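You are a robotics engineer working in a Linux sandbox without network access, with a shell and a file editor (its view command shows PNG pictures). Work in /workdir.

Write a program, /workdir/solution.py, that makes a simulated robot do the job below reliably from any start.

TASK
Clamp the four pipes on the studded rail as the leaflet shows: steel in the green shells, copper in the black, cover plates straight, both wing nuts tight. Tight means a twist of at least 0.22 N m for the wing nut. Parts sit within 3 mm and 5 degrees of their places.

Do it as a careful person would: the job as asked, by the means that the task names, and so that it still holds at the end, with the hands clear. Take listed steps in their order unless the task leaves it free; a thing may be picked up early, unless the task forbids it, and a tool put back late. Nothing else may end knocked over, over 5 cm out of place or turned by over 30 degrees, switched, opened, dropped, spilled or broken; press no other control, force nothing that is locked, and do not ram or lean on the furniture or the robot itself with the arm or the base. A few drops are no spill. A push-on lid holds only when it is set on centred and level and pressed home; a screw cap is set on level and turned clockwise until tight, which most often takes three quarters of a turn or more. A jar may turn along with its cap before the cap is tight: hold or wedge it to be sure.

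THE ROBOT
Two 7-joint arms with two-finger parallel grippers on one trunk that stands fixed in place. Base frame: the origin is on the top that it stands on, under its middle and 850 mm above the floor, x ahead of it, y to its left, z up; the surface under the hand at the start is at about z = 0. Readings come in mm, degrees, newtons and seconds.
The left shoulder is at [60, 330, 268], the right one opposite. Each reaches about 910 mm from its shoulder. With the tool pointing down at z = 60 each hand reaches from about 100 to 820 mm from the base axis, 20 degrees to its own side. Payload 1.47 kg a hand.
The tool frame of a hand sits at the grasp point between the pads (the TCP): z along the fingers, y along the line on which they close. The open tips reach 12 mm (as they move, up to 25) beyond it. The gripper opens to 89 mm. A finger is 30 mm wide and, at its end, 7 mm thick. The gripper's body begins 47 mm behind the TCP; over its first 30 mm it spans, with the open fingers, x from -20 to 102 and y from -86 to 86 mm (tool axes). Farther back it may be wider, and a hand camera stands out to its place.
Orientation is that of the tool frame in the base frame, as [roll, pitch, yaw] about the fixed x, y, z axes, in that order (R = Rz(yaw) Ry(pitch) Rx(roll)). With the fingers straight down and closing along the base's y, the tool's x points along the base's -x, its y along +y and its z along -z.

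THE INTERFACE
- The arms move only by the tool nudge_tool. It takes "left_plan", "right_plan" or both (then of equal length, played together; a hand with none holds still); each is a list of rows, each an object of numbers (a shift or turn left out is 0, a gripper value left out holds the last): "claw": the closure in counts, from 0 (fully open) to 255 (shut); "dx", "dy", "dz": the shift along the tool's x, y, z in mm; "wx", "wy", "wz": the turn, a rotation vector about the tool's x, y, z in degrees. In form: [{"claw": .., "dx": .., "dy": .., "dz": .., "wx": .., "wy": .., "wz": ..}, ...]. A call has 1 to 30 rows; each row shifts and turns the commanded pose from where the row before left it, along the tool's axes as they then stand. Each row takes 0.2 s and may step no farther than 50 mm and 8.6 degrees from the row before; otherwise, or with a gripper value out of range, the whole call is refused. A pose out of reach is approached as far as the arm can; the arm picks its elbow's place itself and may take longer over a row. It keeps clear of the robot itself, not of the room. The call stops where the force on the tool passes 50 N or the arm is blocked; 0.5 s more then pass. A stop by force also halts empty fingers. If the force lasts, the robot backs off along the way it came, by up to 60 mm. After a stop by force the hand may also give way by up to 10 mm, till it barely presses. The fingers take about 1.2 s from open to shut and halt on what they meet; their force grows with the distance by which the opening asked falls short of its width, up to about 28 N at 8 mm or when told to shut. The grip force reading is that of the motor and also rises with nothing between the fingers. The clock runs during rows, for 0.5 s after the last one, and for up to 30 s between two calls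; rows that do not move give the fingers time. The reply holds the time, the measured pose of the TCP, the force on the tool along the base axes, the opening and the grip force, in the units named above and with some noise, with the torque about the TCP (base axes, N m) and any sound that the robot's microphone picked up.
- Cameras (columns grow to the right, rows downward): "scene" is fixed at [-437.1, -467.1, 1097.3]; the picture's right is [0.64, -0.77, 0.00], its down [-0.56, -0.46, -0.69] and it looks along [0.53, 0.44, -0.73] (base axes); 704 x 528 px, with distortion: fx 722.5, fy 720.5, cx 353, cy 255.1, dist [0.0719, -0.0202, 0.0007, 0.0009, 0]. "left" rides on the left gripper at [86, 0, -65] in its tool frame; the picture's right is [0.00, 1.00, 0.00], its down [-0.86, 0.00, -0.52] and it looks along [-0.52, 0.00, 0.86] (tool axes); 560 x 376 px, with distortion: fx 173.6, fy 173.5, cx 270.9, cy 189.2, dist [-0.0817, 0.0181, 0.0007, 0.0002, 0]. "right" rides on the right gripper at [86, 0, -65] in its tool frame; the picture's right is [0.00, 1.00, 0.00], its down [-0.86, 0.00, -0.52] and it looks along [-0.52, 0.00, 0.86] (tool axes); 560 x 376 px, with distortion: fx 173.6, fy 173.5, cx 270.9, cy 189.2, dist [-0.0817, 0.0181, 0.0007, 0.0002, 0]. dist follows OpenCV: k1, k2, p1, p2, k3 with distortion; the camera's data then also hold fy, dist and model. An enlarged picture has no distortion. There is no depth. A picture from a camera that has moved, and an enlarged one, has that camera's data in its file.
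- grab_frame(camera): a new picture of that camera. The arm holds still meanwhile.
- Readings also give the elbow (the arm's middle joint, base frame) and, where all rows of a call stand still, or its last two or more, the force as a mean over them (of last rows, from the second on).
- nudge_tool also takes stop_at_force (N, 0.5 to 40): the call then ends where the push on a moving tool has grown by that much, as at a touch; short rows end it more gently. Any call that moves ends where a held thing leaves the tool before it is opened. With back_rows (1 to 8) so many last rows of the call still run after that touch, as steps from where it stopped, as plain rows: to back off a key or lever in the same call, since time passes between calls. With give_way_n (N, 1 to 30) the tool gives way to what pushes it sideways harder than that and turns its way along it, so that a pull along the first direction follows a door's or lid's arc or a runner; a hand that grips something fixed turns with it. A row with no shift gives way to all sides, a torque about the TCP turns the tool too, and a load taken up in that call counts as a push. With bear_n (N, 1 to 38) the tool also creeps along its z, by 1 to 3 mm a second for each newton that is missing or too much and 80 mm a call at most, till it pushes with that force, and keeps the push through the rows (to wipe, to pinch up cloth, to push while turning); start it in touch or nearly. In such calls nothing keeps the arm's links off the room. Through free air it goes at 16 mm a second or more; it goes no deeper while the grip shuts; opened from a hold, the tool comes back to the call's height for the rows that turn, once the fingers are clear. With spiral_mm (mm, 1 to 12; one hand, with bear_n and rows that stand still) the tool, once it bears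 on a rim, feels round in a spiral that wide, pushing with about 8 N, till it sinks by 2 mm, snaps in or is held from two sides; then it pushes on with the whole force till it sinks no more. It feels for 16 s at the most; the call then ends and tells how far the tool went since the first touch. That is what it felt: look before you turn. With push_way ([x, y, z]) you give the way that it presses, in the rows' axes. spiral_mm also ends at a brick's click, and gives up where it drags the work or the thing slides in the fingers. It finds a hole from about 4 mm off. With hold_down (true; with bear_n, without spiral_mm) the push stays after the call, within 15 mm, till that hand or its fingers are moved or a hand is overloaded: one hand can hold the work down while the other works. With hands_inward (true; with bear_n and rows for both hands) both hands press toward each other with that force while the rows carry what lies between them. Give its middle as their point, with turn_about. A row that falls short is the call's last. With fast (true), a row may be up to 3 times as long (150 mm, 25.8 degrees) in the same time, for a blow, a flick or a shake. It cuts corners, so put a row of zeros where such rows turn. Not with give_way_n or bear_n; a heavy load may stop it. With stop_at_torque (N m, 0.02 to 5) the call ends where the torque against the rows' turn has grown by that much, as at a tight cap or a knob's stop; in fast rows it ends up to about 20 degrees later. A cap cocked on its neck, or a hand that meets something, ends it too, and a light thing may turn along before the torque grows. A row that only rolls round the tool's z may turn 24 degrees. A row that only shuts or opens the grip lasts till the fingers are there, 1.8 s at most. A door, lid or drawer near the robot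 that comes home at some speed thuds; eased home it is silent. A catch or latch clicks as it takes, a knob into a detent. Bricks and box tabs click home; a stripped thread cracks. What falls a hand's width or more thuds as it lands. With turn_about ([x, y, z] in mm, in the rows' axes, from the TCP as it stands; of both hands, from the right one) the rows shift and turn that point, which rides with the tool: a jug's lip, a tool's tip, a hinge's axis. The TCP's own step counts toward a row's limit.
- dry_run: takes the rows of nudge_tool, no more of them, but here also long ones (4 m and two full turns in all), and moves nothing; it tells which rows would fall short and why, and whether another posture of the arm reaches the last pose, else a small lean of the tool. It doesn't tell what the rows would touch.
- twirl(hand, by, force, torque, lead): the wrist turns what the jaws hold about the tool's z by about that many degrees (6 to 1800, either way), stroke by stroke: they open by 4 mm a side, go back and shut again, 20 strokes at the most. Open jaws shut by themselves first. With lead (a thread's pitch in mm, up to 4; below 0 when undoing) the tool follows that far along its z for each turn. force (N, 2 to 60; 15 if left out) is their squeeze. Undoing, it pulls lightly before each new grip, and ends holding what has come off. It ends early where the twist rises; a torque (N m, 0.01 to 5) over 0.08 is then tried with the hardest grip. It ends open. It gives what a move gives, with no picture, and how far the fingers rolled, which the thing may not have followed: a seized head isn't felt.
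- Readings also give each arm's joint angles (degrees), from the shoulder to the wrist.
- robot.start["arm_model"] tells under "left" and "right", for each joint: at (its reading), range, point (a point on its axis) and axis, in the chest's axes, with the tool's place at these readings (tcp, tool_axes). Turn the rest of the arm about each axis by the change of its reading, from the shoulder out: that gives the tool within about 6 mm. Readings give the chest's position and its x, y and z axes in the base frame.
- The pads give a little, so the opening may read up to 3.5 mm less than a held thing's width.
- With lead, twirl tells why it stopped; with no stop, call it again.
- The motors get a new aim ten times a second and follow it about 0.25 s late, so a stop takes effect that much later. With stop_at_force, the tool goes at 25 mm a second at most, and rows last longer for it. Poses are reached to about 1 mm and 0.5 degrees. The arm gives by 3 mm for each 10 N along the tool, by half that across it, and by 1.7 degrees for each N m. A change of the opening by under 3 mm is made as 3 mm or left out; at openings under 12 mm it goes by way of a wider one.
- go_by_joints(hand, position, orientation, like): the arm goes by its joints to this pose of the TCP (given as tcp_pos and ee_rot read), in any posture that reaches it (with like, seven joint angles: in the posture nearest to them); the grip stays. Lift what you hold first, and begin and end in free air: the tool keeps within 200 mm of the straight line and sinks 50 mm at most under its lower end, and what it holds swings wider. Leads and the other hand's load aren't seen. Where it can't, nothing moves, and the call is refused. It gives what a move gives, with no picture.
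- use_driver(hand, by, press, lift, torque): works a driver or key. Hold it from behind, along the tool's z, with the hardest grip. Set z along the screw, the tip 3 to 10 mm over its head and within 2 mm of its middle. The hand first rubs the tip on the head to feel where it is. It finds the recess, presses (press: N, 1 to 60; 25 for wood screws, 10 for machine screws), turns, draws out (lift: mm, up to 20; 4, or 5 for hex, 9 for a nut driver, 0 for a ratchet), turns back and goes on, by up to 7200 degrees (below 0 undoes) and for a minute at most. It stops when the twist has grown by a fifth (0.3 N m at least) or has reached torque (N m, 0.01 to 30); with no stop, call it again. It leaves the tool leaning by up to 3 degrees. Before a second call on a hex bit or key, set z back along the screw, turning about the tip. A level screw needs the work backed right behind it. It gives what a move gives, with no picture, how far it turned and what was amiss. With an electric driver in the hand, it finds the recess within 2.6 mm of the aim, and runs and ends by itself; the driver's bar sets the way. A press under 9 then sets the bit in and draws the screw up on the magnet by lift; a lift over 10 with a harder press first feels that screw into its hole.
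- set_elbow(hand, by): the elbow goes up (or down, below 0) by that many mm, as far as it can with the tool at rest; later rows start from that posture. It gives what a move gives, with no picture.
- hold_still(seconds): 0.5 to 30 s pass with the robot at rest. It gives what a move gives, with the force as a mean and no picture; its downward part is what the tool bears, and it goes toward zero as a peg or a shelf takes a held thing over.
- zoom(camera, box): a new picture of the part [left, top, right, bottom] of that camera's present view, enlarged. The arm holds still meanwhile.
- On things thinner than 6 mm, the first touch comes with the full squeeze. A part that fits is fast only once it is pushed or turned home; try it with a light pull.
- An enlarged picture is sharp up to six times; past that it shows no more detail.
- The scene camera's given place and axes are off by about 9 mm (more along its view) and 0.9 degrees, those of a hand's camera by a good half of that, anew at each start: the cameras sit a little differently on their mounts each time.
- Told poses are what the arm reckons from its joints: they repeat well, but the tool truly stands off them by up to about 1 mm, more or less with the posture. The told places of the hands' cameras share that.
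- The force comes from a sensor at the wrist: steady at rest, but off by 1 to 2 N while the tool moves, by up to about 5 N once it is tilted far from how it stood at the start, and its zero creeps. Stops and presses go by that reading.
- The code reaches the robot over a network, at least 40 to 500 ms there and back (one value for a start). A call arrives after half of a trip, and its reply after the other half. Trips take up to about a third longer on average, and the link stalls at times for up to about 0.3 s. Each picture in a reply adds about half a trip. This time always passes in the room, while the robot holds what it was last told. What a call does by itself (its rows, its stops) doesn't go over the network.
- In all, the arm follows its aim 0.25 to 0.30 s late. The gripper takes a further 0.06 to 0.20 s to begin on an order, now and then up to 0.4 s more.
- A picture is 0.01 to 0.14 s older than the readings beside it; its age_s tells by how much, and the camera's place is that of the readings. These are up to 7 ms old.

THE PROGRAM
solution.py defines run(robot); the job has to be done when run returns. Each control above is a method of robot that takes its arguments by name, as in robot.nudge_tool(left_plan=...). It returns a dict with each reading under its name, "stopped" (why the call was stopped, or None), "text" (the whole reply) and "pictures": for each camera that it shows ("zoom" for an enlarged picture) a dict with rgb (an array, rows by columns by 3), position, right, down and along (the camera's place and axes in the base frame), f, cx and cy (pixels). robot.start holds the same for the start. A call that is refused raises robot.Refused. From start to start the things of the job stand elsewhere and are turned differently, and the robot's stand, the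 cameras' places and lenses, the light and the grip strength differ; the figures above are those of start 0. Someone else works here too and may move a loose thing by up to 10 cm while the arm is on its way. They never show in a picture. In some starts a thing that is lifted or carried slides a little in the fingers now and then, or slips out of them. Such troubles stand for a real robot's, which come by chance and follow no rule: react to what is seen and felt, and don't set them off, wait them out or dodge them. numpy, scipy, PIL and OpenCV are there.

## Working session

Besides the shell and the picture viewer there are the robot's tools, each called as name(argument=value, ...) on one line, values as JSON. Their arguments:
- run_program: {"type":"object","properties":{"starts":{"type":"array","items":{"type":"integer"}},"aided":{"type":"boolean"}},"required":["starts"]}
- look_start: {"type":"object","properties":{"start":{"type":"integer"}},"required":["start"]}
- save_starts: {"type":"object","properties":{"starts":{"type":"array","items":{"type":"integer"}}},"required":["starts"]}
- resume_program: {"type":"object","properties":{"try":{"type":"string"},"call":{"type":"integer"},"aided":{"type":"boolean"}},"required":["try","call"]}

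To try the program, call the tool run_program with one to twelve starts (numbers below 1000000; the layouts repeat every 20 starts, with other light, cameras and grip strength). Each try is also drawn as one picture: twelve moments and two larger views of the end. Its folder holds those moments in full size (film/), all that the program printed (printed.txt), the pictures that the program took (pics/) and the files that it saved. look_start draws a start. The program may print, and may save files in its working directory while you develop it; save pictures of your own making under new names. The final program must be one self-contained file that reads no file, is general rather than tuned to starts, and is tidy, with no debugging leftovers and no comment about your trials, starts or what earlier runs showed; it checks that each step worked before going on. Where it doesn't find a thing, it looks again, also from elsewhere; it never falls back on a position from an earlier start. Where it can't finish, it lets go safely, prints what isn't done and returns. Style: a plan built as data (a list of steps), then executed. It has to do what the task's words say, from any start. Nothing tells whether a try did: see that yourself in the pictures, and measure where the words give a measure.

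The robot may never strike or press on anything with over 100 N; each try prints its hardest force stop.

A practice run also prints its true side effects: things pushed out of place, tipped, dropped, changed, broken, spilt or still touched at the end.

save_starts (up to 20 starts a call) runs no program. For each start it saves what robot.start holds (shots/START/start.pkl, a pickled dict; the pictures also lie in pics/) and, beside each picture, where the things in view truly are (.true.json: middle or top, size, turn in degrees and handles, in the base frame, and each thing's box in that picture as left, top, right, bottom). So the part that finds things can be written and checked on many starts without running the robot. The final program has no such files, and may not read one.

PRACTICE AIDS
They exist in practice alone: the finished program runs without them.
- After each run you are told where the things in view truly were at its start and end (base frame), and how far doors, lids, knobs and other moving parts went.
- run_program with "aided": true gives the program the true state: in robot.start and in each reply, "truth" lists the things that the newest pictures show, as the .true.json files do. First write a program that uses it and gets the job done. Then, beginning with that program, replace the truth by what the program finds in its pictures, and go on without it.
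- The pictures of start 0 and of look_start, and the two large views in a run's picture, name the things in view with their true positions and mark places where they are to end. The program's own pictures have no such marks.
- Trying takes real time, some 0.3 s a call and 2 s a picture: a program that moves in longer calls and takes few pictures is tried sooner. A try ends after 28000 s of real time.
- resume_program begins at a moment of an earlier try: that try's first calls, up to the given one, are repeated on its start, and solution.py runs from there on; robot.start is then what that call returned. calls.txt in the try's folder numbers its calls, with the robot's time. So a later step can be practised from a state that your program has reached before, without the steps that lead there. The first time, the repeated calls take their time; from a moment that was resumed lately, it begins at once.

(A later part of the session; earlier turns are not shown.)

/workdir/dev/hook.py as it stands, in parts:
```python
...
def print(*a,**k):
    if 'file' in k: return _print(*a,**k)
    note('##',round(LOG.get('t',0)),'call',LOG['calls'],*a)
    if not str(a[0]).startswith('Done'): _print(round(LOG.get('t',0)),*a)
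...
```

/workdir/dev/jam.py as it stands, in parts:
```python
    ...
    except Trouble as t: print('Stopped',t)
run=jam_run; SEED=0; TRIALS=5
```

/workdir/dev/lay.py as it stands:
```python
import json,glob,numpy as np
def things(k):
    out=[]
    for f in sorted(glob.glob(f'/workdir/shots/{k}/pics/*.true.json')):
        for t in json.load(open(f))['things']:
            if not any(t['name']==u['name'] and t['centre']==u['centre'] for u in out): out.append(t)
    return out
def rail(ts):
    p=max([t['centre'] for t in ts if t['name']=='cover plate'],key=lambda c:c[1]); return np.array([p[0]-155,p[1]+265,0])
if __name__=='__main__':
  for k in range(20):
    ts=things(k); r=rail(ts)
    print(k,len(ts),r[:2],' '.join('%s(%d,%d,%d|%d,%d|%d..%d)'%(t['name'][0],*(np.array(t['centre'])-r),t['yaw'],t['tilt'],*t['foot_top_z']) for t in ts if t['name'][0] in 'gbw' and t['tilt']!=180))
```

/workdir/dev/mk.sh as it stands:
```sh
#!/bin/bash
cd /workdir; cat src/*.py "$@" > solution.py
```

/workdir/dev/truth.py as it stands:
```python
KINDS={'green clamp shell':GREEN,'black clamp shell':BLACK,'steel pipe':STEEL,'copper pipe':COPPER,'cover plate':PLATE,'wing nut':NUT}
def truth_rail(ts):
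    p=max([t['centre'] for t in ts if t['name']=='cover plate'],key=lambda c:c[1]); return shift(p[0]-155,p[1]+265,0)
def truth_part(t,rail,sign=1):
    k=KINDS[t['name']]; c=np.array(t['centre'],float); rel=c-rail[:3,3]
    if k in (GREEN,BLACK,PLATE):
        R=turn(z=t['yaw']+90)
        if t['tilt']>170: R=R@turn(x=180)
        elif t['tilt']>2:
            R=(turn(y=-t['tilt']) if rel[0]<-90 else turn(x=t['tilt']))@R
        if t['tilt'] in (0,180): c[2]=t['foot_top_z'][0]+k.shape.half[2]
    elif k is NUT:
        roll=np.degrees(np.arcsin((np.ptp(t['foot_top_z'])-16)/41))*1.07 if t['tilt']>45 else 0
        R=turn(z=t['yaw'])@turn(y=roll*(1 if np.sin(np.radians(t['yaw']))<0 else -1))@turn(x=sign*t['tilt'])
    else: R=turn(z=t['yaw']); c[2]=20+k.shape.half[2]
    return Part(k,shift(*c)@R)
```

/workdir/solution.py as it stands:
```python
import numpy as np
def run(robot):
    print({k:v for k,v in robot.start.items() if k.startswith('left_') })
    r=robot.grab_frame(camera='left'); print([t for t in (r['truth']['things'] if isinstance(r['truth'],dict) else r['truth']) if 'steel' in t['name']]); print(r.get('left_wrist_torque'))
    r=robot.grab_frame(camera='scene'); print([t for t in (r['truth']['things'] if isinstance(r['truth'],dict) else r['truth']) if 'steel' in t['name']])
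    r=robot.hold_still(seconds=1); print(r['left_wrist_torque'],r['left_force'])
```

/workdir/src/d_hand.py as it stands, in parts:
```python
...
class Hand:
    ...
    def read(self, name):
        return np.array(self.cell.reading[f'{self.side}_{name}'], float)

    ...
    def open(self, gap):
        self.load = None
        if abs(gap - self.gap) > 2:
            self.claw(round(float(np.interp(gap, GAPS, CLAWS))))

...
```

View /workdir/v/a.png

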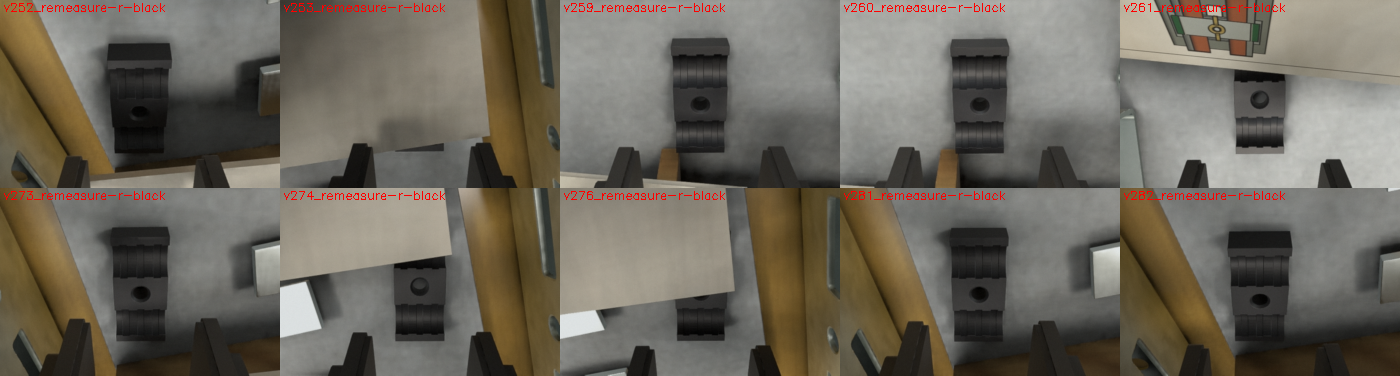

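```bash
cd /workdir; cat > /tmp/t_v.py <<'EOF'
exec(open('/workdir/dev/load.py').read())
run='runs/050_start203'
prev=None
for f in sorted(glob.glob(run+'/v*.pkl')):
    d=pickle.load(open(f,'rb')); T=d['truth']; T=T['things'] if isinstance(T,dict) else T
    o=[(t['name'],t.get('centre'),t.get('yaw'),t.get('tilt')) for t in T or [] if not any(k in t['name'] for k in('shell','pipe','plate','nut'))]
    for x in o:
        if prev is None: prev={}
        if prev.get(x[0])!=x: print(f.split('/')[-1],d['call'],x); prev[x[0]]=x
EOF
python3 /tmp/t_v.py | head -30; tail -12 runs/050_start203/printed.txt | cut -c1-200; cat runs/042_start203/printed.txt | cut -c1-200
```

```text
1305 black shell, grooves up, on the left stud: the black shell needs another grip
1327 black shell, grooves up, on the left stud: the black shell is not where it was
1361 black shell, grooves up, on the left stud: the fingers did not get hold of the black shell
1366 black shell, grooves up, on the left stud: the black shell needs another grip
1372 black shell, grooves up, on the left stud: the black shell needs another grip
1379 black shell, grooves up, on the left stud: the black shell is not where it was
1388 black shell, grooves up, on the left stud: the black shell needs another grip
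1395 black shell, grooves up, on the left stud: the black shell needs another grip
1411 black shell, grooves up, on the left stud: the fingers did not get hold of the black shell
1449 black shell, grooves up, on the right stud: the black shell is not where it was
1579 LAID copper pipe -7 410 6
1638 OK
Done: board, rail and parts found
Done: green shell, grooves up, on the left stud
Done: green shell, grooves up, on the right stud
Done: far steel pipe
Done: near steel pipe
Done: green shell, grooves down, on the left stud
Done: green shell, grooves down, on the right stud
Done: black shell, grooves up, on the left stud
Done: black shell, grooves up, on the right stud
Done: parts drawn out of tight places
Done: far copper pipe
Done: near copper pipe
black shell, grooves down, on the left stud: the fingers did not get hold of the black shell
black shell, grooves down, on the left stud: the black shell is not where it was
Done: black shell, grooves down, on the left stud
Done: black shell, grooves down, on the right stud
Done: cover plate on the left stud
Done: cover plate on the right stud
Done: wing nut tight on the left stud
Done: wing nut tight on the right stud
```

View /workdir/runs/050_start203/film.png

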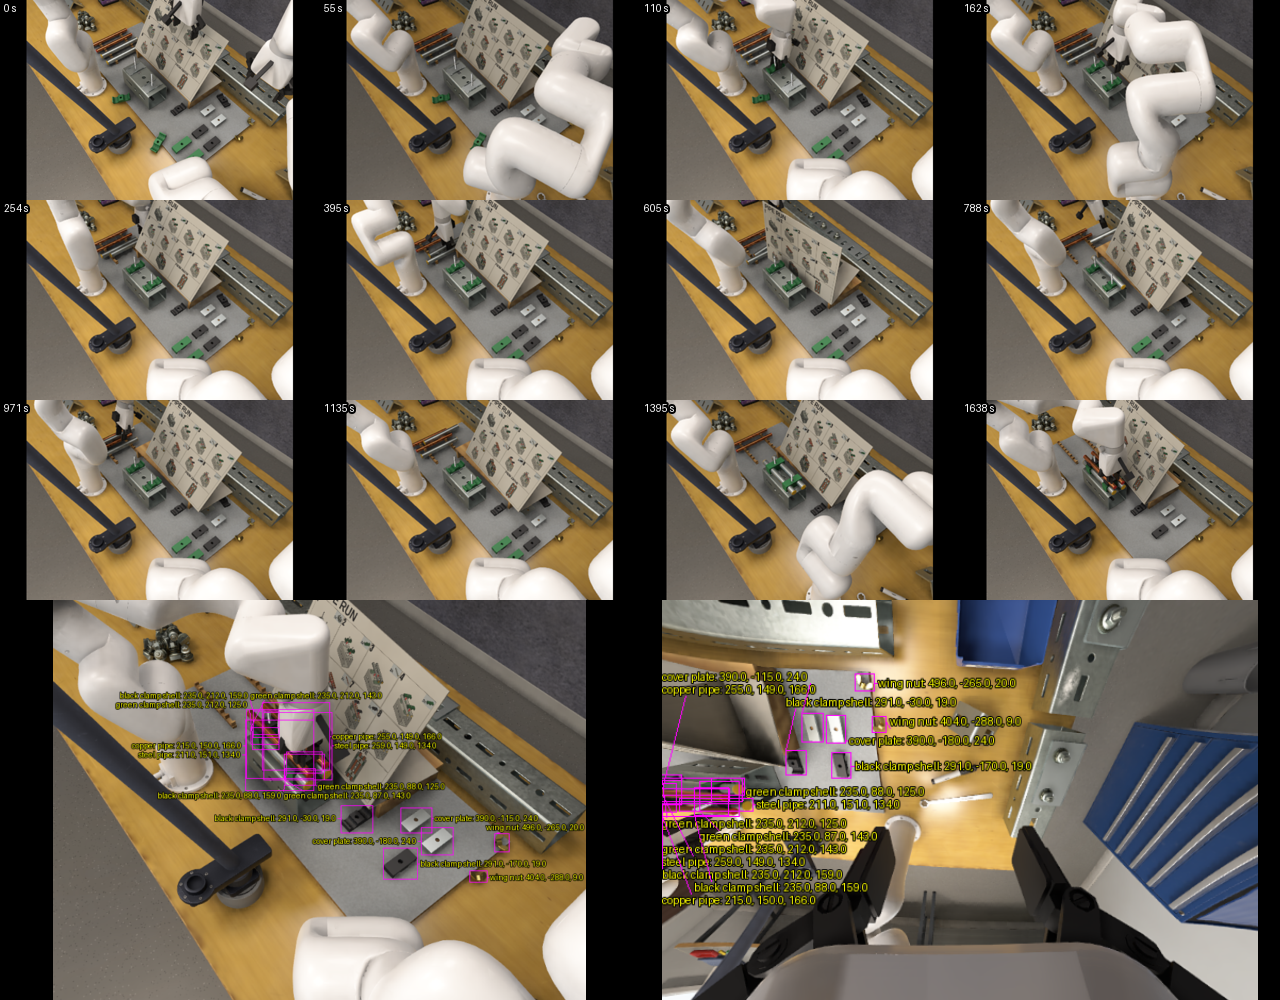

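```bash
cd /workdir; sed -i 's/SEED=0; TRIALS=5/SEED=1; TRIALS=5/' dev/jam.py; bash dev/mk.sh dev/hook.py dev/jam.py; python3 -c "
exec(open('dev/load.py').read()); print(len(STEEL.grips),len(STEEL.end_grips),len(COPPER.grips),len(COPPER.end_grips))"
```

```text
52 36 56 38
```

run_program(starts=[200,201,203,206], aided=true)

```text
start 200: the program ran to its end; ended at 1138 s after 718 calls; force stops 0; side effects: none; picture: runs/052_start200/film.png
truly, at the start (base frame, mm): green clamp shell middle [257.0, 82.0, 21.0], turned 23.0 degrees; green clamp shell middle [106.0, 45.0, 9.0], turned -2.0 degrees; green clamp shell middle [190.0, -70.0, 21.0], turned -90.0 degrees; green clamp shell middle [190.0, -140.0, 21.0], turned -90.0 degrees; steel pipe middle [290.0, 495.0, 32.0], turned 0.0 degrees; steel pipe middle [290.0, 551.0, 32.0], turned 0.0 degrees; black clamp shell middle [118.0, 175.0, 16.0], turned -87.0 degrees; black clamp shell middle [291.0, 0.0, 19.0], turned -90.0 degrees; black clamp shell middle [291.0, -70.0, 19.0], turned -90.0 degrees; black clamp shell middle [291.0, -140.0, 19.0], turned -90.0 degrees; copper pipe middle [290.0, 604.0, 29.0], turned 0.0 degrees; copper pipe middle [290.0, 654.0, 29.0], turned 0.0 degrees; cover plate middle [390.0, -15.0, 24.0], turned -90.0 degrees; cover plate middle [390.0, -80.0, 24.0], turned -90.0 degrees; wing nut middle [503.0, -72.0, 20.0], turned 8.0 degrees; wing nut middle [427.0, -185.0, 10.0], turned 98.0 degrees
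truly, at the end (base frame, mm): green clamp shell middle [235.0, 188.0, 125.0], turned -90.0 degrees; green clamp shell middle [236.0, 312.0, 125.0], turned -90.0 degrees; green clamp shell middle [235.0, 188.0, 143.0], turned -90.0 degrees; green clamp shell middle [236.0, 312.0, 143.0], turned -90.0 degrees; steel pipe middle [211.0, 250.0, 134.0], turned 90.0 degrees; steel pipe middle [259.0, 250.0, 134.0], turned -90.0 degrees; black clamp shell middle [235.0, 188.0, 159.0], turned -90.0 degrees; black clamp shell middle [235.0, 313.0, 159.0], turned -90.0 degrees; black clamp shell middle [291.0, -70.0, 19.0], turned -90.0 degrees; black clamp shell middle [291.0, -140.0, 19.0], turned -90.0 degrees; copper pipe middle [255.0, 251.0, 166.0], turned 90.0 degrees; copper pipe middle [215.0, 250.0, 166.0], turned -90.0 degrees; cover plate middle [390.0, -15.0, 24.0], turned -90.0 degrees; cover plate middle [390.0, -80.0, 24.0], turned -90.0 degrees; wing nut middle [503.0, -72.0, 20.0], turned 8.0 degrees; wing nut middle [427.0, -185.0, 10.0], turned 98.0 degrees
181 LAID steel pipe 61 259 -1
331 near steel pipe: the steel pipe needs another grip
364 OK
458 LAID steel pipe 19 402 2
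558 OK
629 LAID steel pipe 117 451 8
694 OK
780 LAID steel pipe 115 283 -4
916 OK
1075 LAID copper pipe 108 299 31
1138 OK

start 201: the program ran to its end; ended at 934 s after 470 calls; force stops 0; side effects: none; picture: runs/052_start201/film.png
truly, at the start (base frame, mm): green clamp shell middle [117.0, 170.0, 18.0], turned -42.0 degrees; green clamp shell middle [190.0, -100.0, 21.0], turned -90.0 degrees; green clamp shell middle [190.0, -170.0, 21.0], turned -90.0 degrees; green clamp shell middle [190.0, -240.0, 21.0], turned -90.0 degrees; steel pipe middle [290.0, 395.0, 32.0], turned 0.0 degrees; steel pipe middle [290.0, 451.0, 32.0], turned 0.0 degrees; black clamp shell middle [291.0, -30.0, 19.0], turned -90.0 degrees; black clamp shell middle [312.0, -95.0, 19.0], turned -17.0 degrees; black clamp shell middle [291.0, -170.0, 19.0], turned -90.0 degrees; black clamp shell middle [291.0, -240.0, 19.0], turned -90.0 degrees; copper pipe middle [290.0, 504.0, 29.0], turned 0.0 degrees; copper pipe middle [290.0, 554.0, 29.0], turned 0.0 degrees; cover plate middle [390.0, -115.0, 24.0], turned -90.0 degrees; cover plate middle [390.0, -180.0, 24.0], turned -90.0 degrees; wing nut middle [485.0, -136.0, 20.0], turned 23.0 degrees; wing nut middle [368.0, -286.0, 9.0], turned -138.0 degrees
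truly, at the end (base frame, mm): green clamp shell middle [234.0, 88.0, 125.0], turned -90.0 degrees; green clamp shell middle [235.0, 212.0, 125.0], turned -90.0 degrees; green clamp shell middle [190.0, -170.0, 21.0], turned -90.0 degrees; green clamp shell middle [190.0, -240.0, 21.0], turned -90.0 degrees; steel pipe middle [250.0, 365.0, 34.0], turned 2.0 degrees; steel pipe middle [291.0, 395.0, 32.0], turned 0.0 degrees; black clamp shell middle [291.0, -30.0, 19.0], turned -90.0 degrees; black clamp shell middle [312.0, -95.0, 19.0], turned -17.0 degrees; black clamp shell middle [291.0, -170.0, 19.0], turned -90.0 degrees; black clamp shell middle [291.0, -240.0, 19.0], turned -90.0 degrees; copper pipe middle [291.0, 504.0, 29.0], turned 0.0 degrees; copper pipe middle [290.0, 554.0, 29.0], turned 0.0 degrees; cover plate middle [390.0, -115.0, 24.0], turned -90.0 degrees; cover plate middle [390.0, -180.0, 24.0], turned -90.0 degrees; wing nut middle [485.0, -136.0, 20.0], turned 23.0 degrees; wing nut middle [368.0, -286.0, 9.0], turned -138.0 degrees
130 green shell, grooves up, on the left stud: the green shell slipped out of the fingers
260 LAID steel pipe 62 430 -40
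345 OK
459 LAID steel pipe 4 260 23
546 OK
657 LAID steel pipe 72 240 8
718 far steel pipe: no steel pipe can be taken
896 far steel pipe: no steel pipe can be taken
915 far steel pipe: no steel pipe can be taken
934 far steel pipe: no steel pipe can be taken
934 Stopped no steel pipe can be taken

start 203: the program ran to its end; ended at 1215 s after 802 calls; force stops 0; side effects: none; picture: runs/052_start203/film.png
truly, at the start (base frame, mm): green clamp shell middle [121.0, 176.0, 19.0], turned -118.0 degrees; green clamp shell middle [121.0, -103.0, 19.0], turned 110.0 degrees; green clamp shell middle [190.0, -170.0, 21.0], turned -90.0 degrees; green clamp shell middle [190.0, -240.0, 21.0], turned -90.0 degrees; steel pipe middle [290.0, 395.0, 32.0], turned 0.0 degrees; steel pipe middle [290.0, 451.0, 32.0], turned 0.0 degrees; black clamp shell middle [291.0, -30.0, 19.0], turned -90.0 degrees; black clamp shell middle [486.0, -118.0, 19.0], turned -13.0 degrees; black clamp shell middle [291.0, -170.0, 19.0], turned -90.0 degrees; black clamp shell middle [291.0, -240.0, 19.0], turned -90.0 degrees; copper pipe middle [290.0, 504.0, 29.0], turned 0.0 degrees; copper pipe middle [290.0, 554.0, 29.0], turned 0.0 degrees; cover plate middle [390.0, -115.0, 24.0], turned -90.0 degrees; cover plate middle [390.0, -180.0, 24.0], turned -90.0 degrees; wing nut middle [404.0, -288.0, 9.0], turned 146.0 degrees; wing nut middle [496.0, -265.0, 20.0], turned 60.0 degrees
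truly, at the end (base frame, mm): green clamp shell middle [235.0, 88.0, 125.0], turned -90.0 degrees; green clamp shell middle [235.0, 212.0, 125.0], turned 90.0 degrees; green clamp shell middle [235.0, 88.0, 143.0], turned -90.0 degrees; green clamp shell middle [235.0, 212.0, 143.0], turned -90.0 degrees; steel pipe middle [211.0, 150.0, 134.0], turned -90.0 degrees; steel pipe middle [259.0, 149.0, 134.0], turned -90.0 degrees; black clamp shell middle [236.0, 88.0, 159.0], turned -90.0 degrees; black clamp shell middle [235.0, 212.0, 159.0], turned 90.0 degrees; black clamp shell middle [291.0, -170.0, 19.0], turned -90.0 degrees; black clamp shell middle [291.0, -240.0, 19.0], turned -90.0 degrees; copper pipe middle [215.0, 149.0, 166.0], turned -90.0 degrees; copper pipe middle [255.0, 150.0, 166.0], turned -90.0 degrees; cover plate middle [390.0, -115.0, 24.0], turned -90.0 degrees; cover plate middle [390.0, -180.0, 24.0], turned -90.0 degrees; wing nut middle [404.0, -288.0, 9.0], turned 146.0 degrees; wing nut middle [496.0, -265.0, 20.0], turned 60.0 degrees
138 green shell, grooves up, on the right stud: the fingers did not get hold of the green shell
146 green shell, grooves up, on the right stud: the green shell is not where it was
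209 LAID steel pipe 25 336 -1
446 OK
539 LAID steel pipe 97 240 7
619 OK
699 LAID steel pipe 68 354 -1
765 OK
853 LAID steel pipe 112 392 -18
904 near steel pipe: the steel pipe is not where it was
999 OK
1155 LAID copper pipe 18 288 -7
1214 OK

start 206: the program ran to its end; ended at 1336 s after 776 calls; force stops 0; side effects: none; picture: runs/052_start206/film.png
truly, at the start (base frame, mm): green clamp shell middle [170.0, 237.0, 19.0], turned 108.0 degrees; green clamp shell middle [258.0, 2.0, 21.0], turned 173.0 degrees; green clamp shell middle [240.0, -120.0, 21.0], turned -90.0 degrees; green clamp shell middle [240.0, -190.0, 21.0], turned -90.0 degrees; steel pipe middle [340.0, 445.0, 32.0], turned 0.0 degrees; steel pipe middle [340.0, 501.0, 32.0], turned 0.0 degrees; black clamp shell middle [341.0, 20.0, 19.0], turned -90.0 degrees; black clamp shell middle [423.0, -233.0, 17.0], turned -55.0 degrees; black clamp shell middle [341.0, -120.0, 19.0], turned -90.0 degrees; black clamp shell middle [341.0, -190.0, 19.0], turned -90.0 degrees; copper pipe middle [340.0, 554.0, 29.0], turned 0.0 degrees; copper pipe middle [340.0, 604.0, 29.0], turned 0.0 degrees; cover plate middle [440.0, -65.0, 24.0], turned -90.0 degrees; cover plate middle [440.0, -130.0, 24.0], turned -90.0 degrees; wing nut middle [541.0, -216.0, 20.0], turned -61.0 degrees; wing nut middle [552.0, -156.0, 20.0], turned 152.0 degrees
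truly, at the end (base frame, mm): green clamp shell middle [285.0, 138.0, 125.0], turned 90.0 degrees; green clamp shell middle [285.0, 262.0, 125.0], turned -90.0 degrees; green clamp shell middle [285.0, 138.0, 143.0], turned -90.0 degrees; green clamp shell middle [285.0, 263.0, 143.0], turned 90.0 degrees; steel pipe middle [309.0, 200.0, 134.0], turned 90.0 degrees; steel pipe middle [261.0, 200.0, 134.0], turned 90.0 degrees; black clamp shell middle [285.0, 137.0, 159.0], turned -90.0 degrees; black clamp shell middle [285.0, 262.0, 159.0], turned 90.0 degrees; black clamp shell middle [341.0, -120.0, 19.0], turned -90.0 degrees; black clamp shell middle [341.0, -190.0, 19.0], turned -90.0 degrees; copper pipe middle [305.0, 200.0, 167.0], turned -90.0 degrees; copper pipe middle [265.0, 199.0, 166.0], turned -90.0 degrees; cover plate middle [440.0, -65.0, 24.0], turned -90.0 degrees; cover plate middle [440.0, -130.0, 24.0], turned -90.0 degrees; wing nut middle [541.0, -216.0, 20.0], turned -61.0 degrees; wing nut middle [552.0, -156.0, 20.0], turned 152.0 degrees
195 LAID steel pipe 55 280 -1
448 far steel pipe: the fingers did not get hold of the steel pipe
510 OK
578 laying: the steel pipe slipped out of the fingers
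604 far steel pipe: the steel pipe slipped out of the fingers
691 OK
764 LAID steel pipe 105 278 -9
966 OK
1038 LAID steel pipe 25 259 -2
1108 OK
1273 LAID copper pipe -8 292 -10
1335 OK
```

```bash
cd /workdir; awk '/## 657/{f=1} f' runs/052_start201/log.txt | grep -v "   cap \|rail \[\|in hand" | cut -c1-220 | head -60; grep -c TUG runs/052_*/log.txt; grep -c " rake " runs/052_*/log.txt
```

```text
## 657 call 321 LAID steel pipe 72 240 8
  identify v082_discover-l-steel [ 55. 301.  33.] -> [ 48.8 298.6  32.5] yaw 3.1 up [0. 0. 1.] q 0.00 err [-6.8 53.5  0.5] (yaw 0.0 tilt 120)
  locate steel pipe [ 69.  217.2  30. ] 6.0 -> [ 73.9 216.4  38.4] yaw 4.0 pitch 6.9 q 1.53 err [ 0.3 -0.6  0.4] (yaw 4.0 tilt 57)
 rake 334 steel pipe [ 73.9 216.4  38.4] left by [-120.   -8.   -0.] tool z [ 0.4  -0.47 -0.79] y [ 0.23 -0.78  0.58] end [197.5 236.4  55.3] [ 0.4  -0.47 -0.79] 
    move 339 {'stop_at_force': 6} [-63.2  -4.2   1.9] turn 0 gap 0 F [-0.7  0.8  1.5] T [-0.11  0.02 -0.06] 4.5s stopped in row 18 (left hand): the force on the tool changed by as muc
  raked to [ 35.9 213.8  39.3]
  identify v089_discover-l-steel [ 55. 301.  33.] -> [ 46.4 304.6  32.5] yaw -0.7 up [0. 0. 1.] q 0.00 err [-9.2 59.6  0.5] (yaw 0.0 tilt 120)
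  locate steel pipe [ 10.  214.7  30. ] 3.0 -> [ 13.8 213.4  23.9] yaw 0.9 pitch 0.0 q 0.48 err [ -0.8  -1.6 -10.1] (yaw 2.0 tilt 60)
## 718 call 352 far steel pipe: no steel pipe can be taken
  identify v096_discover-l-steel [ 55. 245.  33.] -> [ 56.3 243.3  32.5] yaw -0.1 up [0. 0. 1.] q 0.26 err [ 0.7 -1.8  0.5] (yaw 0.0 tilt 120)
  identify v097_discover-l-steel [ 55. 301.  33.] -> [ 52.6 297.4  32.5] yaw -2.6 up [0. 0. 1.] q 0.00 err [-3.  52.4  0.5] (yaw 0.0 tilt 120)
  locate steel pipe [ 12.3 213.9  30. ] 3.0 -> [ 14.4 213.7  31.1] yaw 1.7 pitch 3.9 q 1.08 err [-0.2 -1.4 -2.9] (yaw 2.0 tilt 60)
 rake 363 steel pipe [ 14.4 213.7  31.1] left by [-120.   -4.   -0.] tool z [ 0.03 -0.65 -0.76] y [-0.17 -0.75  0.64] end [136.7 217.4  46.2] [ 0.03 -0.65 -0.76] 
    move 368 {'stop_at_force': 3} [ 0.  -5.5 -6.8] turn 0 gap 0 F [0.4 0.4 0.2] T [-0.04  0.05 -0.04] 1.9s stopped in row 5 (left hand): the force on the tool changed by as much
  raked to [ 14.4 213.7  31.1]
  identify v104_discover-l-steel [ 55. 301.  33.] -> [ 54.8 303.3  32.5] yaw -3.4 up [0. 0. 1.] q 0.00 err [-0.8 58.3  0.5] (yaw 0.0 tilt 120)
  locate steel pipe [ 11.4 214.6  30. ] 3.0 -> [-19.8 207.   34.4] yaw -3.0 pitch 11.0 q 0.00 err [-34.4  -8.1   0.4] (yaw 2.0 tilt 60)
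  locate steel pipe [ 58.2 372.7  30. ] 0.0 -> [ 56.  352.3  31.5] yaw 0.6 pitch 1.6 q 0.38 err [  0.4 107.3  -0.5] (yaw 0.0 tilt 120)
  identify v115_discover-l-steel [ 55. 301.  33.] -> [ 45.  298.5  32.5] yaw -3.4 up [0. 0. 1.] q 0.00 err [-10.6  53.4   0.5] (yaw 0.0 tilt 120)
  locate steel pipe [ 16.3 217.   30. ] 3.0 -> [ 11.  214.   30.4] yaw 3.4 pitch -0.5 q 1.27 err [-3.6 -1.  -3.6] (yaw 2.0 tilt 60)
 rake 398 steel pipe [ 11.  214.   30.4] left by [-120.   -7.    0.] tool z [ 0.27  0.57 -0.77] y [-0.94  0.34 -0.07] end [128.3 215.6  38.3] [-0.06 -0.36 -0.93] PIPE
 take 398 copper pipe [ 56.7 354.1  29. ] left stage w 18.0 o 34 at [35.3  0.   1.1] lean 30 -> 30 goal [ 56.7 354.1  29. ] tip 0
  identify v121_remeasure-l-copper [ 57. 354.  29.] -> [ 55.  353.9  29. ] yaw -0.2 up [0. 0. 1.] q 0.44 err [ 0.4 -0.1  0. ] (yaw 0.0 tilt 0)
  gap 17.6 force [ 0.5 -0.3  0. ] [ 0.2  0.  -0.9  0.  -0.2  0. ]
REFUSED go_by_joints was refused: it found no way there; nothing moved {'hand': 'left', 'position': [371.91407242150194, 449.21808594187326, 314.45136370925684], 'orientation': [-174.49852951335188, 38.95451925992467, -1
REFUSED go_by_joints was refused: it found no way there; nothing moved {'hand': 'left', 'position': [550.2616391493744, 579.1846531915417, 354.9264225020503], 'orientation': [-150.35129223888654, 54.31877303225293, -110.
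    move 416 {'stop_at_force': 3} [-0.2 -1.4 -3.3] turn -0 gap 18 F [ 0.5  0.3 -0.1] T [0.01 0.02 0.03] 1.8s stopped in row 4 (left hand): the force on the tool changed by as much
REFUSED go_by_joints was refused: it found no way there; nothing moved {'hand': 'left', 'position': [548.8501041139649, 655.9113194188362, 349.2124795778294], 'orientation': [-155.21603452048134, 57.71099968556765, -120.
REFUSED go_by_joints was refused: it found no way there; nothing moved {'hand': 'left', 'position': [548.8501041139649, 655.9113194188362, 349.2124795778294], 'orientation': [-155.21603452048134, 57.71099968556765, -120.
REFUSED go_by_joints was refused: it found no way there; nothing moved {'hand': 'left', 'position': [415.0532847911315, 676.2390953401862, 199.79383209061325], 'orientation': [-176.1707392128998, 15.388041696497964, -159
REFUSED go_by_joints was refused: it found no way there; nothing moved {'hand': 'left', 'position': [540.2636071442256, 669.8057602648861, 277.72021324340346], 'orientation': [-169.79440456143385, 44.84831072730911, -149
    move 432 {'stop_at_force': 3} [  0.    0.  -11.9] turn -0 gap 18 F [ 0.3 -0.1  0.2] T [-0.01  0.08  0.  ] 2.7s stopped in row 8 (left hand): the force on the tool changed by as much
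  release at [ 55.4 353.8  29.2] [ 0.3 -0.1  0.2]
  identify v122_remeasure-l-copper [ 55. 354.  29.] -> [ 56.6 353.1  29. ] yaw 0.1 up [0. 0. 1.] q 0.33 err [ 1. -1.  0.] (yaw 0.0 tilt 0)
  raked to [ 11.  214.   30.4]
  identify v124_discover-l-steel [ 55. 301.  33.] -> [ 50.  304.3  32.5] yaw 0.1 up [0. 0. 1.] q 0.00 err [-5.6 59.2  0.5] (yaw 0.0 tilt 120)
  locate steel pipe [ 15.6 217.4  30. ] 3.0 -> [ 16.3 216.7  29.5] yaw 2.7 pitch 1.3 q 0.73 err [ 1.7  1.6 -4.5] (yaw 2.0 tilt 60)
## 896 call 448 far steel pipe: no steel pipe can be taken
  identify v131_discover-l-steel [ 55. 245.  33.] -> [ 54.4 245.1  32.5] yaw 0.1 up [0. 0. 1.] q 0.32 err [-1.2  0.   0.5] (yaw 0.0 tilt 120)
  identify v132_discover-l-steel [ 55. 301.  33.] -> [ 55.6 305.8  32.5] yaw -2.6 up [0. 0. 1.] q 0.00 err [ 0.  60.7  0.5] (yaw 0.0 tilt 120)
  locate steel pipe [ 13.4 213.8  30. ] 3.0 -> [ 15.1 215.2  35. ] yaw 1.8 pitch 4.2 q 1.45 err [0.5 0.1 1. ] (yaw 2.0 tilt 60)
## 915 call 459 far steel pipe: no steel pipe can be taken
  identify v139_discover-l-steel [ 55. 245.  33.] -> [ 54.5 244.8  32.5] yaw 0.1 up [0. 0. 1.] q 0.31 err [-1.1 -0.3  0.5] (yaw 0.0 tilt 120)
  identify v140_discover-l-steel [ 55. 301.  33.] -> [ 61.5 302.3  32.5] yaw 0.6 up [0. 0. 1.] q 0.00 err [ 5.9 57.2  0.5] (yaw 0.0 tilt 120)
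  locate steel pipe [ 13.5 213.1  30. ] 3.0 -> [ 15.1 214.9  34. ] yaw 1.8 pitch 4.9 q 1.52 err [ 0.5 -0.1 -0. ] (yaw 2.0 tilt 60)
## 934 call 470 far steel pipe: no steel pipe can be taken
## 934 call 470 Stopped no steel pipe can be taken
runs/052_start200/log.txt:4
runs/052_start201/log.txt:0
runs/052_start203/log.txt:7
runs/052_start206/log.txt:4
runs/052_start200/log.txt:3
runs/052_start201/log.txt:3
runs/052_start203/log.txt:0
runs/052_start206/log.txt:6
```

View /workdir/runs/052_start201/film.png

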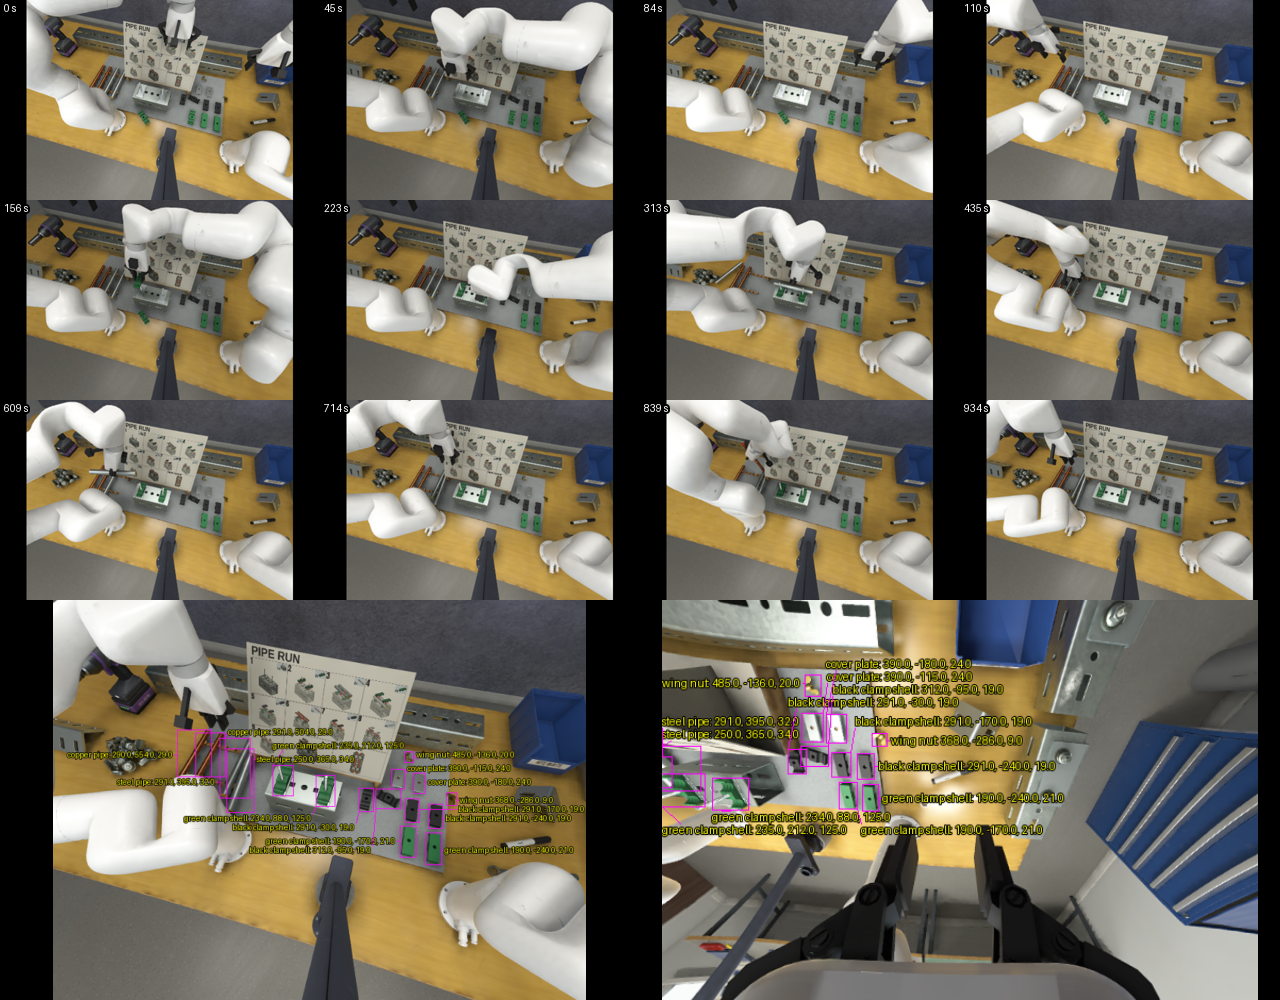

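```bash
cd /workdir; rm -rf bak/src_052; cp -r src bak/src_052; bash dev/mk.sh dev/hook.py; cat dev/final.py
```

```text
import sys,glob,pickle,numpy as np
for run in sorted(sum((glob.glob(f'/workdir/runs/{p}') for p in sys.argv[1:]),[])):
    first={};last={};greens=None
    for f in sorted(glob.glob(run+'/v*.pkl')):
        t=pickle.load(open(f,'rb'))['truth']
        if not t: continue
        t=t['things'] if isinstance(t,dict) else t
        g=[u['centre'] for u in t if u['name'].startswith('green') and 124<=u['centre'][2]<=126]
        if len(g)==2: greens=np.mean(g,0)
        if greens is None: continue
        for u in t:
            c=np.array(u['centre'])
            if 'pipe' in u['name'] and (c[2] in (133,134,135,165,166,167)) and abs(c[0]-greens[0])<30:
                k=(u['name'][0],c[0]>greens[0]); first.setdefault(k,c[1]-greens[1]); last[k]=c[1]-greens[1]
    print(run[-12:],' '.join('%s %+.1f>%+.1f'%(k[0],first[k],last[k]) for k in first), '  <<<' if last and max(map(abs,last.values()))>=2 else '')
```

run_program(starts=[209,203], aided=true)

```text
start 209: the program ran to its end; ended at 942 s after 532 calls; force stops 0; side effects: none; picture: runs/053_start209/film.png
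truly, at the start (base frame, mm): green clamp shell middle [167.0, 2.0, 15.0], turned 0.0 degrees; green clamp shell middle [201.0, -125.0, 21.0], turned -70.0 degrees; green clamp shell middle [240.0, -220.0, 21.0], turned -90.0 degrees; green clamp shell middle [240.0, -290.0, 21.0], turned -90.0 degrees; steel pipe middle [340.0, 345.0, 32.0], turned 0.0 degrees; steel pipe middle [340.0, 401.0, 32.0], turned 0.0 degrees; black clamp shell middle [319.0, -63.0, 19.0], turned -36.0 degrees; black clamp shell middle [522.0, -139.0, 19.0], turned 58.0 degrees; black clamp shell middle [341.0, -220.0, 19.0], turned -90.0 degrees; black clamp shell middle [341.0, -290.0, 19.0], turned -90.0 degrees; copper pipe middle [340.0, 454.0, 29.0], turned 0.0 degrees; copper pipe middle [340.0, 504.0, 29.0], turned 0.0 degrees; cover plate middle [440.0, -165.0, 24.0], turned -90.0 degrees; cover plate middle [440.0, -230.0, 24.0], turned -90.0 degrees; wing nut middle [318.0, -145.0, 20.0], turned 18.0 degrees; wing nut middle [565.0, -232.0, 20.0], turned 88.0 degrees
truly, at the end (base frame, mm): green clamp shell middle [285.0, 38.0, 125.0], turned -90.0 degrees; green clamp shell middle [285.0, 163.0, 125.0], turned 90.0 degrees; green clamp shell middle [285.0, 38.0, 143.0], turned -90.0 degrees; green clamp shell middle [285.0, 163.0, 143.0], turned -90.0 degrees; steel pipe middle [309.0, 99.0, 134.0], turned -90.0 degrees; steel pipe middle [261.0, 100.0, 134.0], turned -90.0 degrees; black clamp shell middle [284.0, 38.0, 159.0], turned -90.0 degrees; black clamp shell middle [285.0, 162.0, 159.0], turned 90.0 degrees; black clamp shell middle [284.0, 39.0, 174.0], turned -90.0 degrees; black clamp shell middle [285.0, 163.0, 174.0], turned -90.0 degrees; copper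 pipe middle [305.0, 99.0, 166.0], turned -90.0 degrees; copper pipe middle [265.0, 100.0, 166.0], turned -90.0 degrees; cover plate middle [284.0, 38.0, 183.0], turned 90.0 degrees; cover plate middle [285.0, 163.0, 183.0], turned -90.0 degrees; wing nut middle [285.0, 162.0, 196.0], turned -48.0 degrees; wing nut middle [284.0, 38.0, 196.0], turned -45.0 degrees

start 203: the program ran to its end; ended at 1003 s after 571 calls; force stops 0; side effects: none; picture: runs/053_start203/film.png
truly, at the start (base frame, mm): green clamp shell middle [121.0, 176.0, 19.0], turned -118.0 degrees; green clamp shell middle [121.0, -103.0, 19.0], turned 110.0 degrees; green clamp shell middle [190.0, -170.0, 21.0], turned -90.0 degrees; green clamp shell middle [190.0, -240.0, 21.0], turned -90.0 degrees; steel pipe middle [290.0, 395.0, 32.0], turned 0.0 degrees; steel pipe middle [290.0, 451.0, 32.0], turned 0.0 degrees; black clamp shell middle [291.0, -30.0, 19.0], turned -90.0 degrees; black clamp shell middle [486.0, -118.0, 19.0], turned -13.0 degrees; black clamp shell middle [291.0, -170.0, 19.0], turned -90.0 degrees; black clamp shell middle [291.0, -240.0, 19.0], turned -90.0 degrees; copper pipe middle [290.0, 504.0, 29.0], turned 0.0 degrees; copper pipe middle [290.0, 554.0, 29.0], turned 0.0 degrees; cover plate middle [390.0, -115.0, 24.0], turned -90.0 degrees; cover plate middle [390.0, -180.0, 24.0], turned -90.0 degrees; wing nut middle [404.0, -288.0, 9.0], turned 146.0 degrees; wing nut middle [496.0, -265.0, 20.0], turned 60.0 degrees
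truly, at the end (base frame, mm): green clamp shell middle [235.0, 88.0, 125.0], turned -90.0 degrees; green clamp shell middle [235.0, 212.0, 125.0], turned 90.0 degrees; green clamp shell middle [235.0, 88.0, 143.0], turned -90.0 degrees; green clamp shell middle [235.0, 213.0, 143.0], turned -90.0 degrees; steel pipe middle [259.0, 150.0, 134.0], turned -90.0 degrees; steel pipe middle [211.0, 151.0, 134.0], turned -90.0 degrees; black clamp shell middle [235.0, 88.0, 159.0], turned 90.0 degrees; black clamp shell middle [235.0, 213.0, 159.0], turned 90.0 degrees; black clamp shell middle [235.0, 88.0, 174.0], turned -90.0 degrees; black clamp shell middle [235.0, 213.0, 174.0], turned -90.0 degrees; copper pipe middle [255.0, 150.0, 166.0], turned -90.0 degrees; copper pipe middle [215.0, 150.0, 166.0], turned -90.0 degrees; cover plate middle [235.0, 88.0, 183.0], turned -90.0 degrees; cover plate middle [236.0, 213.0, 183.0], turned -90.0 degrees; wing nut middle [235.0, 88.0, 196.0], turned 136.0 degrees; wing nut middle [235.0, 212.0, 196.0], turned 136.0 degrees
90 green shell, grooves up, on the left stud: the green shell is not where it was
```

```bash
cd /workdir; python3 dev/final.py '040_*' '041_*' '053_*'; cat > dev/unused.py <<'EOF'
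import ast,re,sys
s=open('/workdir/solution.py').read(); t=ast.parse(s)
names=[n.name for n in ast.walk(t) if isinstance(n,(ast.FunctionDef,ast.ClassDef))]
for n in t.body:
    if isinstance(n,ast.Assign):
        names+=[x.id for tg in n.targets for x in ast.walk(tg) if isinstance(x,ast.Name)]
names+=[n.attr for n in ast.walk(t) if isinstance(n,ast.Attribute) and isinstance(n.ctx,ast.Store)]
for n in sorted(set(names)):
    if len(re.findall(r'\b'+n+r'\b',s))<2: print('unused',n)
for f in ast.walk(t):
    if isinstance(f,ast.FunctionDef):
        st={x.id for x in ast.walk(f) if isinstance(x,ast.Name) and isinstance(x.ctx,ast.Store)}|{a.arg for a in f.args.args}
        ld={x.id for x in ast.walk(f) if isinstance(x,ast.Name) and isinstance(x.ctx,ast.Load)}
        if st-ld-{'_','self'}: print(f.name,st-ld-{'_','self'})
print(max(map(len,s.splitlines())),len(s.splitlines()))
EOF
bash dev/mk.sh; python3 dev/unused.py; awk 'length>140{print FILENAME": "FNR": "length}' src/*.py
```

```text
040_start141 s -1.0>-1.0 s +1.0>+1.0 c -1.0>-1.0 c +1.0>+1.0 
040_start142 s +0.0>+0.0 s +0.0>+0.0 c +0.0>+0.0 
040_start146 s +0.0>+0.0 s +0.0>+0.0 c +0.0>+0.0 c +0.0>+0.0 
040_start147 s +1.0>+1.5 s +0.0>+0.5 c +0.0>-0.5 c +0.0>-0.5 
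040_start149 s -1.0>-1.0 s -1.0>-1.0 c -1.0>+0.0 c +0.0>+0.0 
040_start150 s -1.0>-1.0 s -1.0>-1.0 c +0.0>+0.0 c -1.0>+0.0 
040_start151 s -1.0>-1.0 s +0.5>+2.0 c -1.0>-1.0 c -1.0>+0.0   <<<
040_start152 s +0.0>+0.0 s +0.0>+1.0 c +0.0>+0.0 c -0.5>+0.0 
040_start153 s -3.0>-1.0 s -3.0>-2.0 c -3.0>-2.0 c -3.0>-3.0   <<<
040_start154 s +0.0>+0.0 s +0.0>+0.0 c +0.0>+0.0 c +0.0>+0.0 
040_start156 s +0.0>-1.0 s +0.0>+0.0 c +0.0>+0.0 c -1.0>-1.0 
040_start159 s +0.0>-0.5 s +0.0>-0.5 c +0.0>-0.5 c +0.0>-0.5 
041_start162 s +0.0>-0.5 s -1.0>-1.5 c +0.0>-0.5 c +0.0>-0.5 
041_start163 s +0.0>+0.0 s +1.5>+1.0 c +0.5>+0.0 c +0.5>+0.0 
041_start164 s -1.0>+0.0 s +0.0>+1.0 c -1.0>+1.0 c -1.0>+0.0 
041_start165 s +0.0>-0.5 s +0.0>+0.5 c -1.0>-0.5 c -1.0>-0.5 
041_start166 s -1.0>-1.0 s -1.0>+0.0 c +0.0>+0.0 c +0.0>+0.0 
041_start169 s -2.0>+0.5 s -1.0>-0.5 c -1.0>+0.5 c -1.0>-1.5 
041_start172 s +0.0>+1.0 s -1.0>-1.0 c +2.0>+1.0 c +1.0>+0.0 
041_start173 s -1.0>-1.0 s +0.0>+0.0 c -1.0>-1.0 c -1.0>+0.0 
041_start174 s +1.0>+0.0 s +1.0>+0.0 c +1.0>+1.0 c +1.0>+1.0 
041_start176 s +0.0>-0.5 s +0.0>+0.5 c +1.0>+0.5 c -1.0>-0.5 
041_start178 s +0.0>-0.5 s -1.0>-1.5 c +0.0>-0.5 c -1.0>-1.5 
041_start196 s +0.0>+0.0 s +0.0>+0.0 c -0.5>-1.0 c -1.5>-1.0 
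053_start203 s -0.5>+0.0 s +0.0>+1.0 c +0.0>+0.0 c +0.0>+0.0 
053_start209 s -1.0>-0.5 s -1.0>-0.5 c -1.0>-1.5 c -1.0>-0.5 
unused __post_init__
unused run
screw_on {'place', 'cell'}
151 2281
src/e3_find.py: 189: 142
src/e4_setup.py: 117: 141
src/f_choose.py: 295: 151
src/g_handle.py: 68: 141
```

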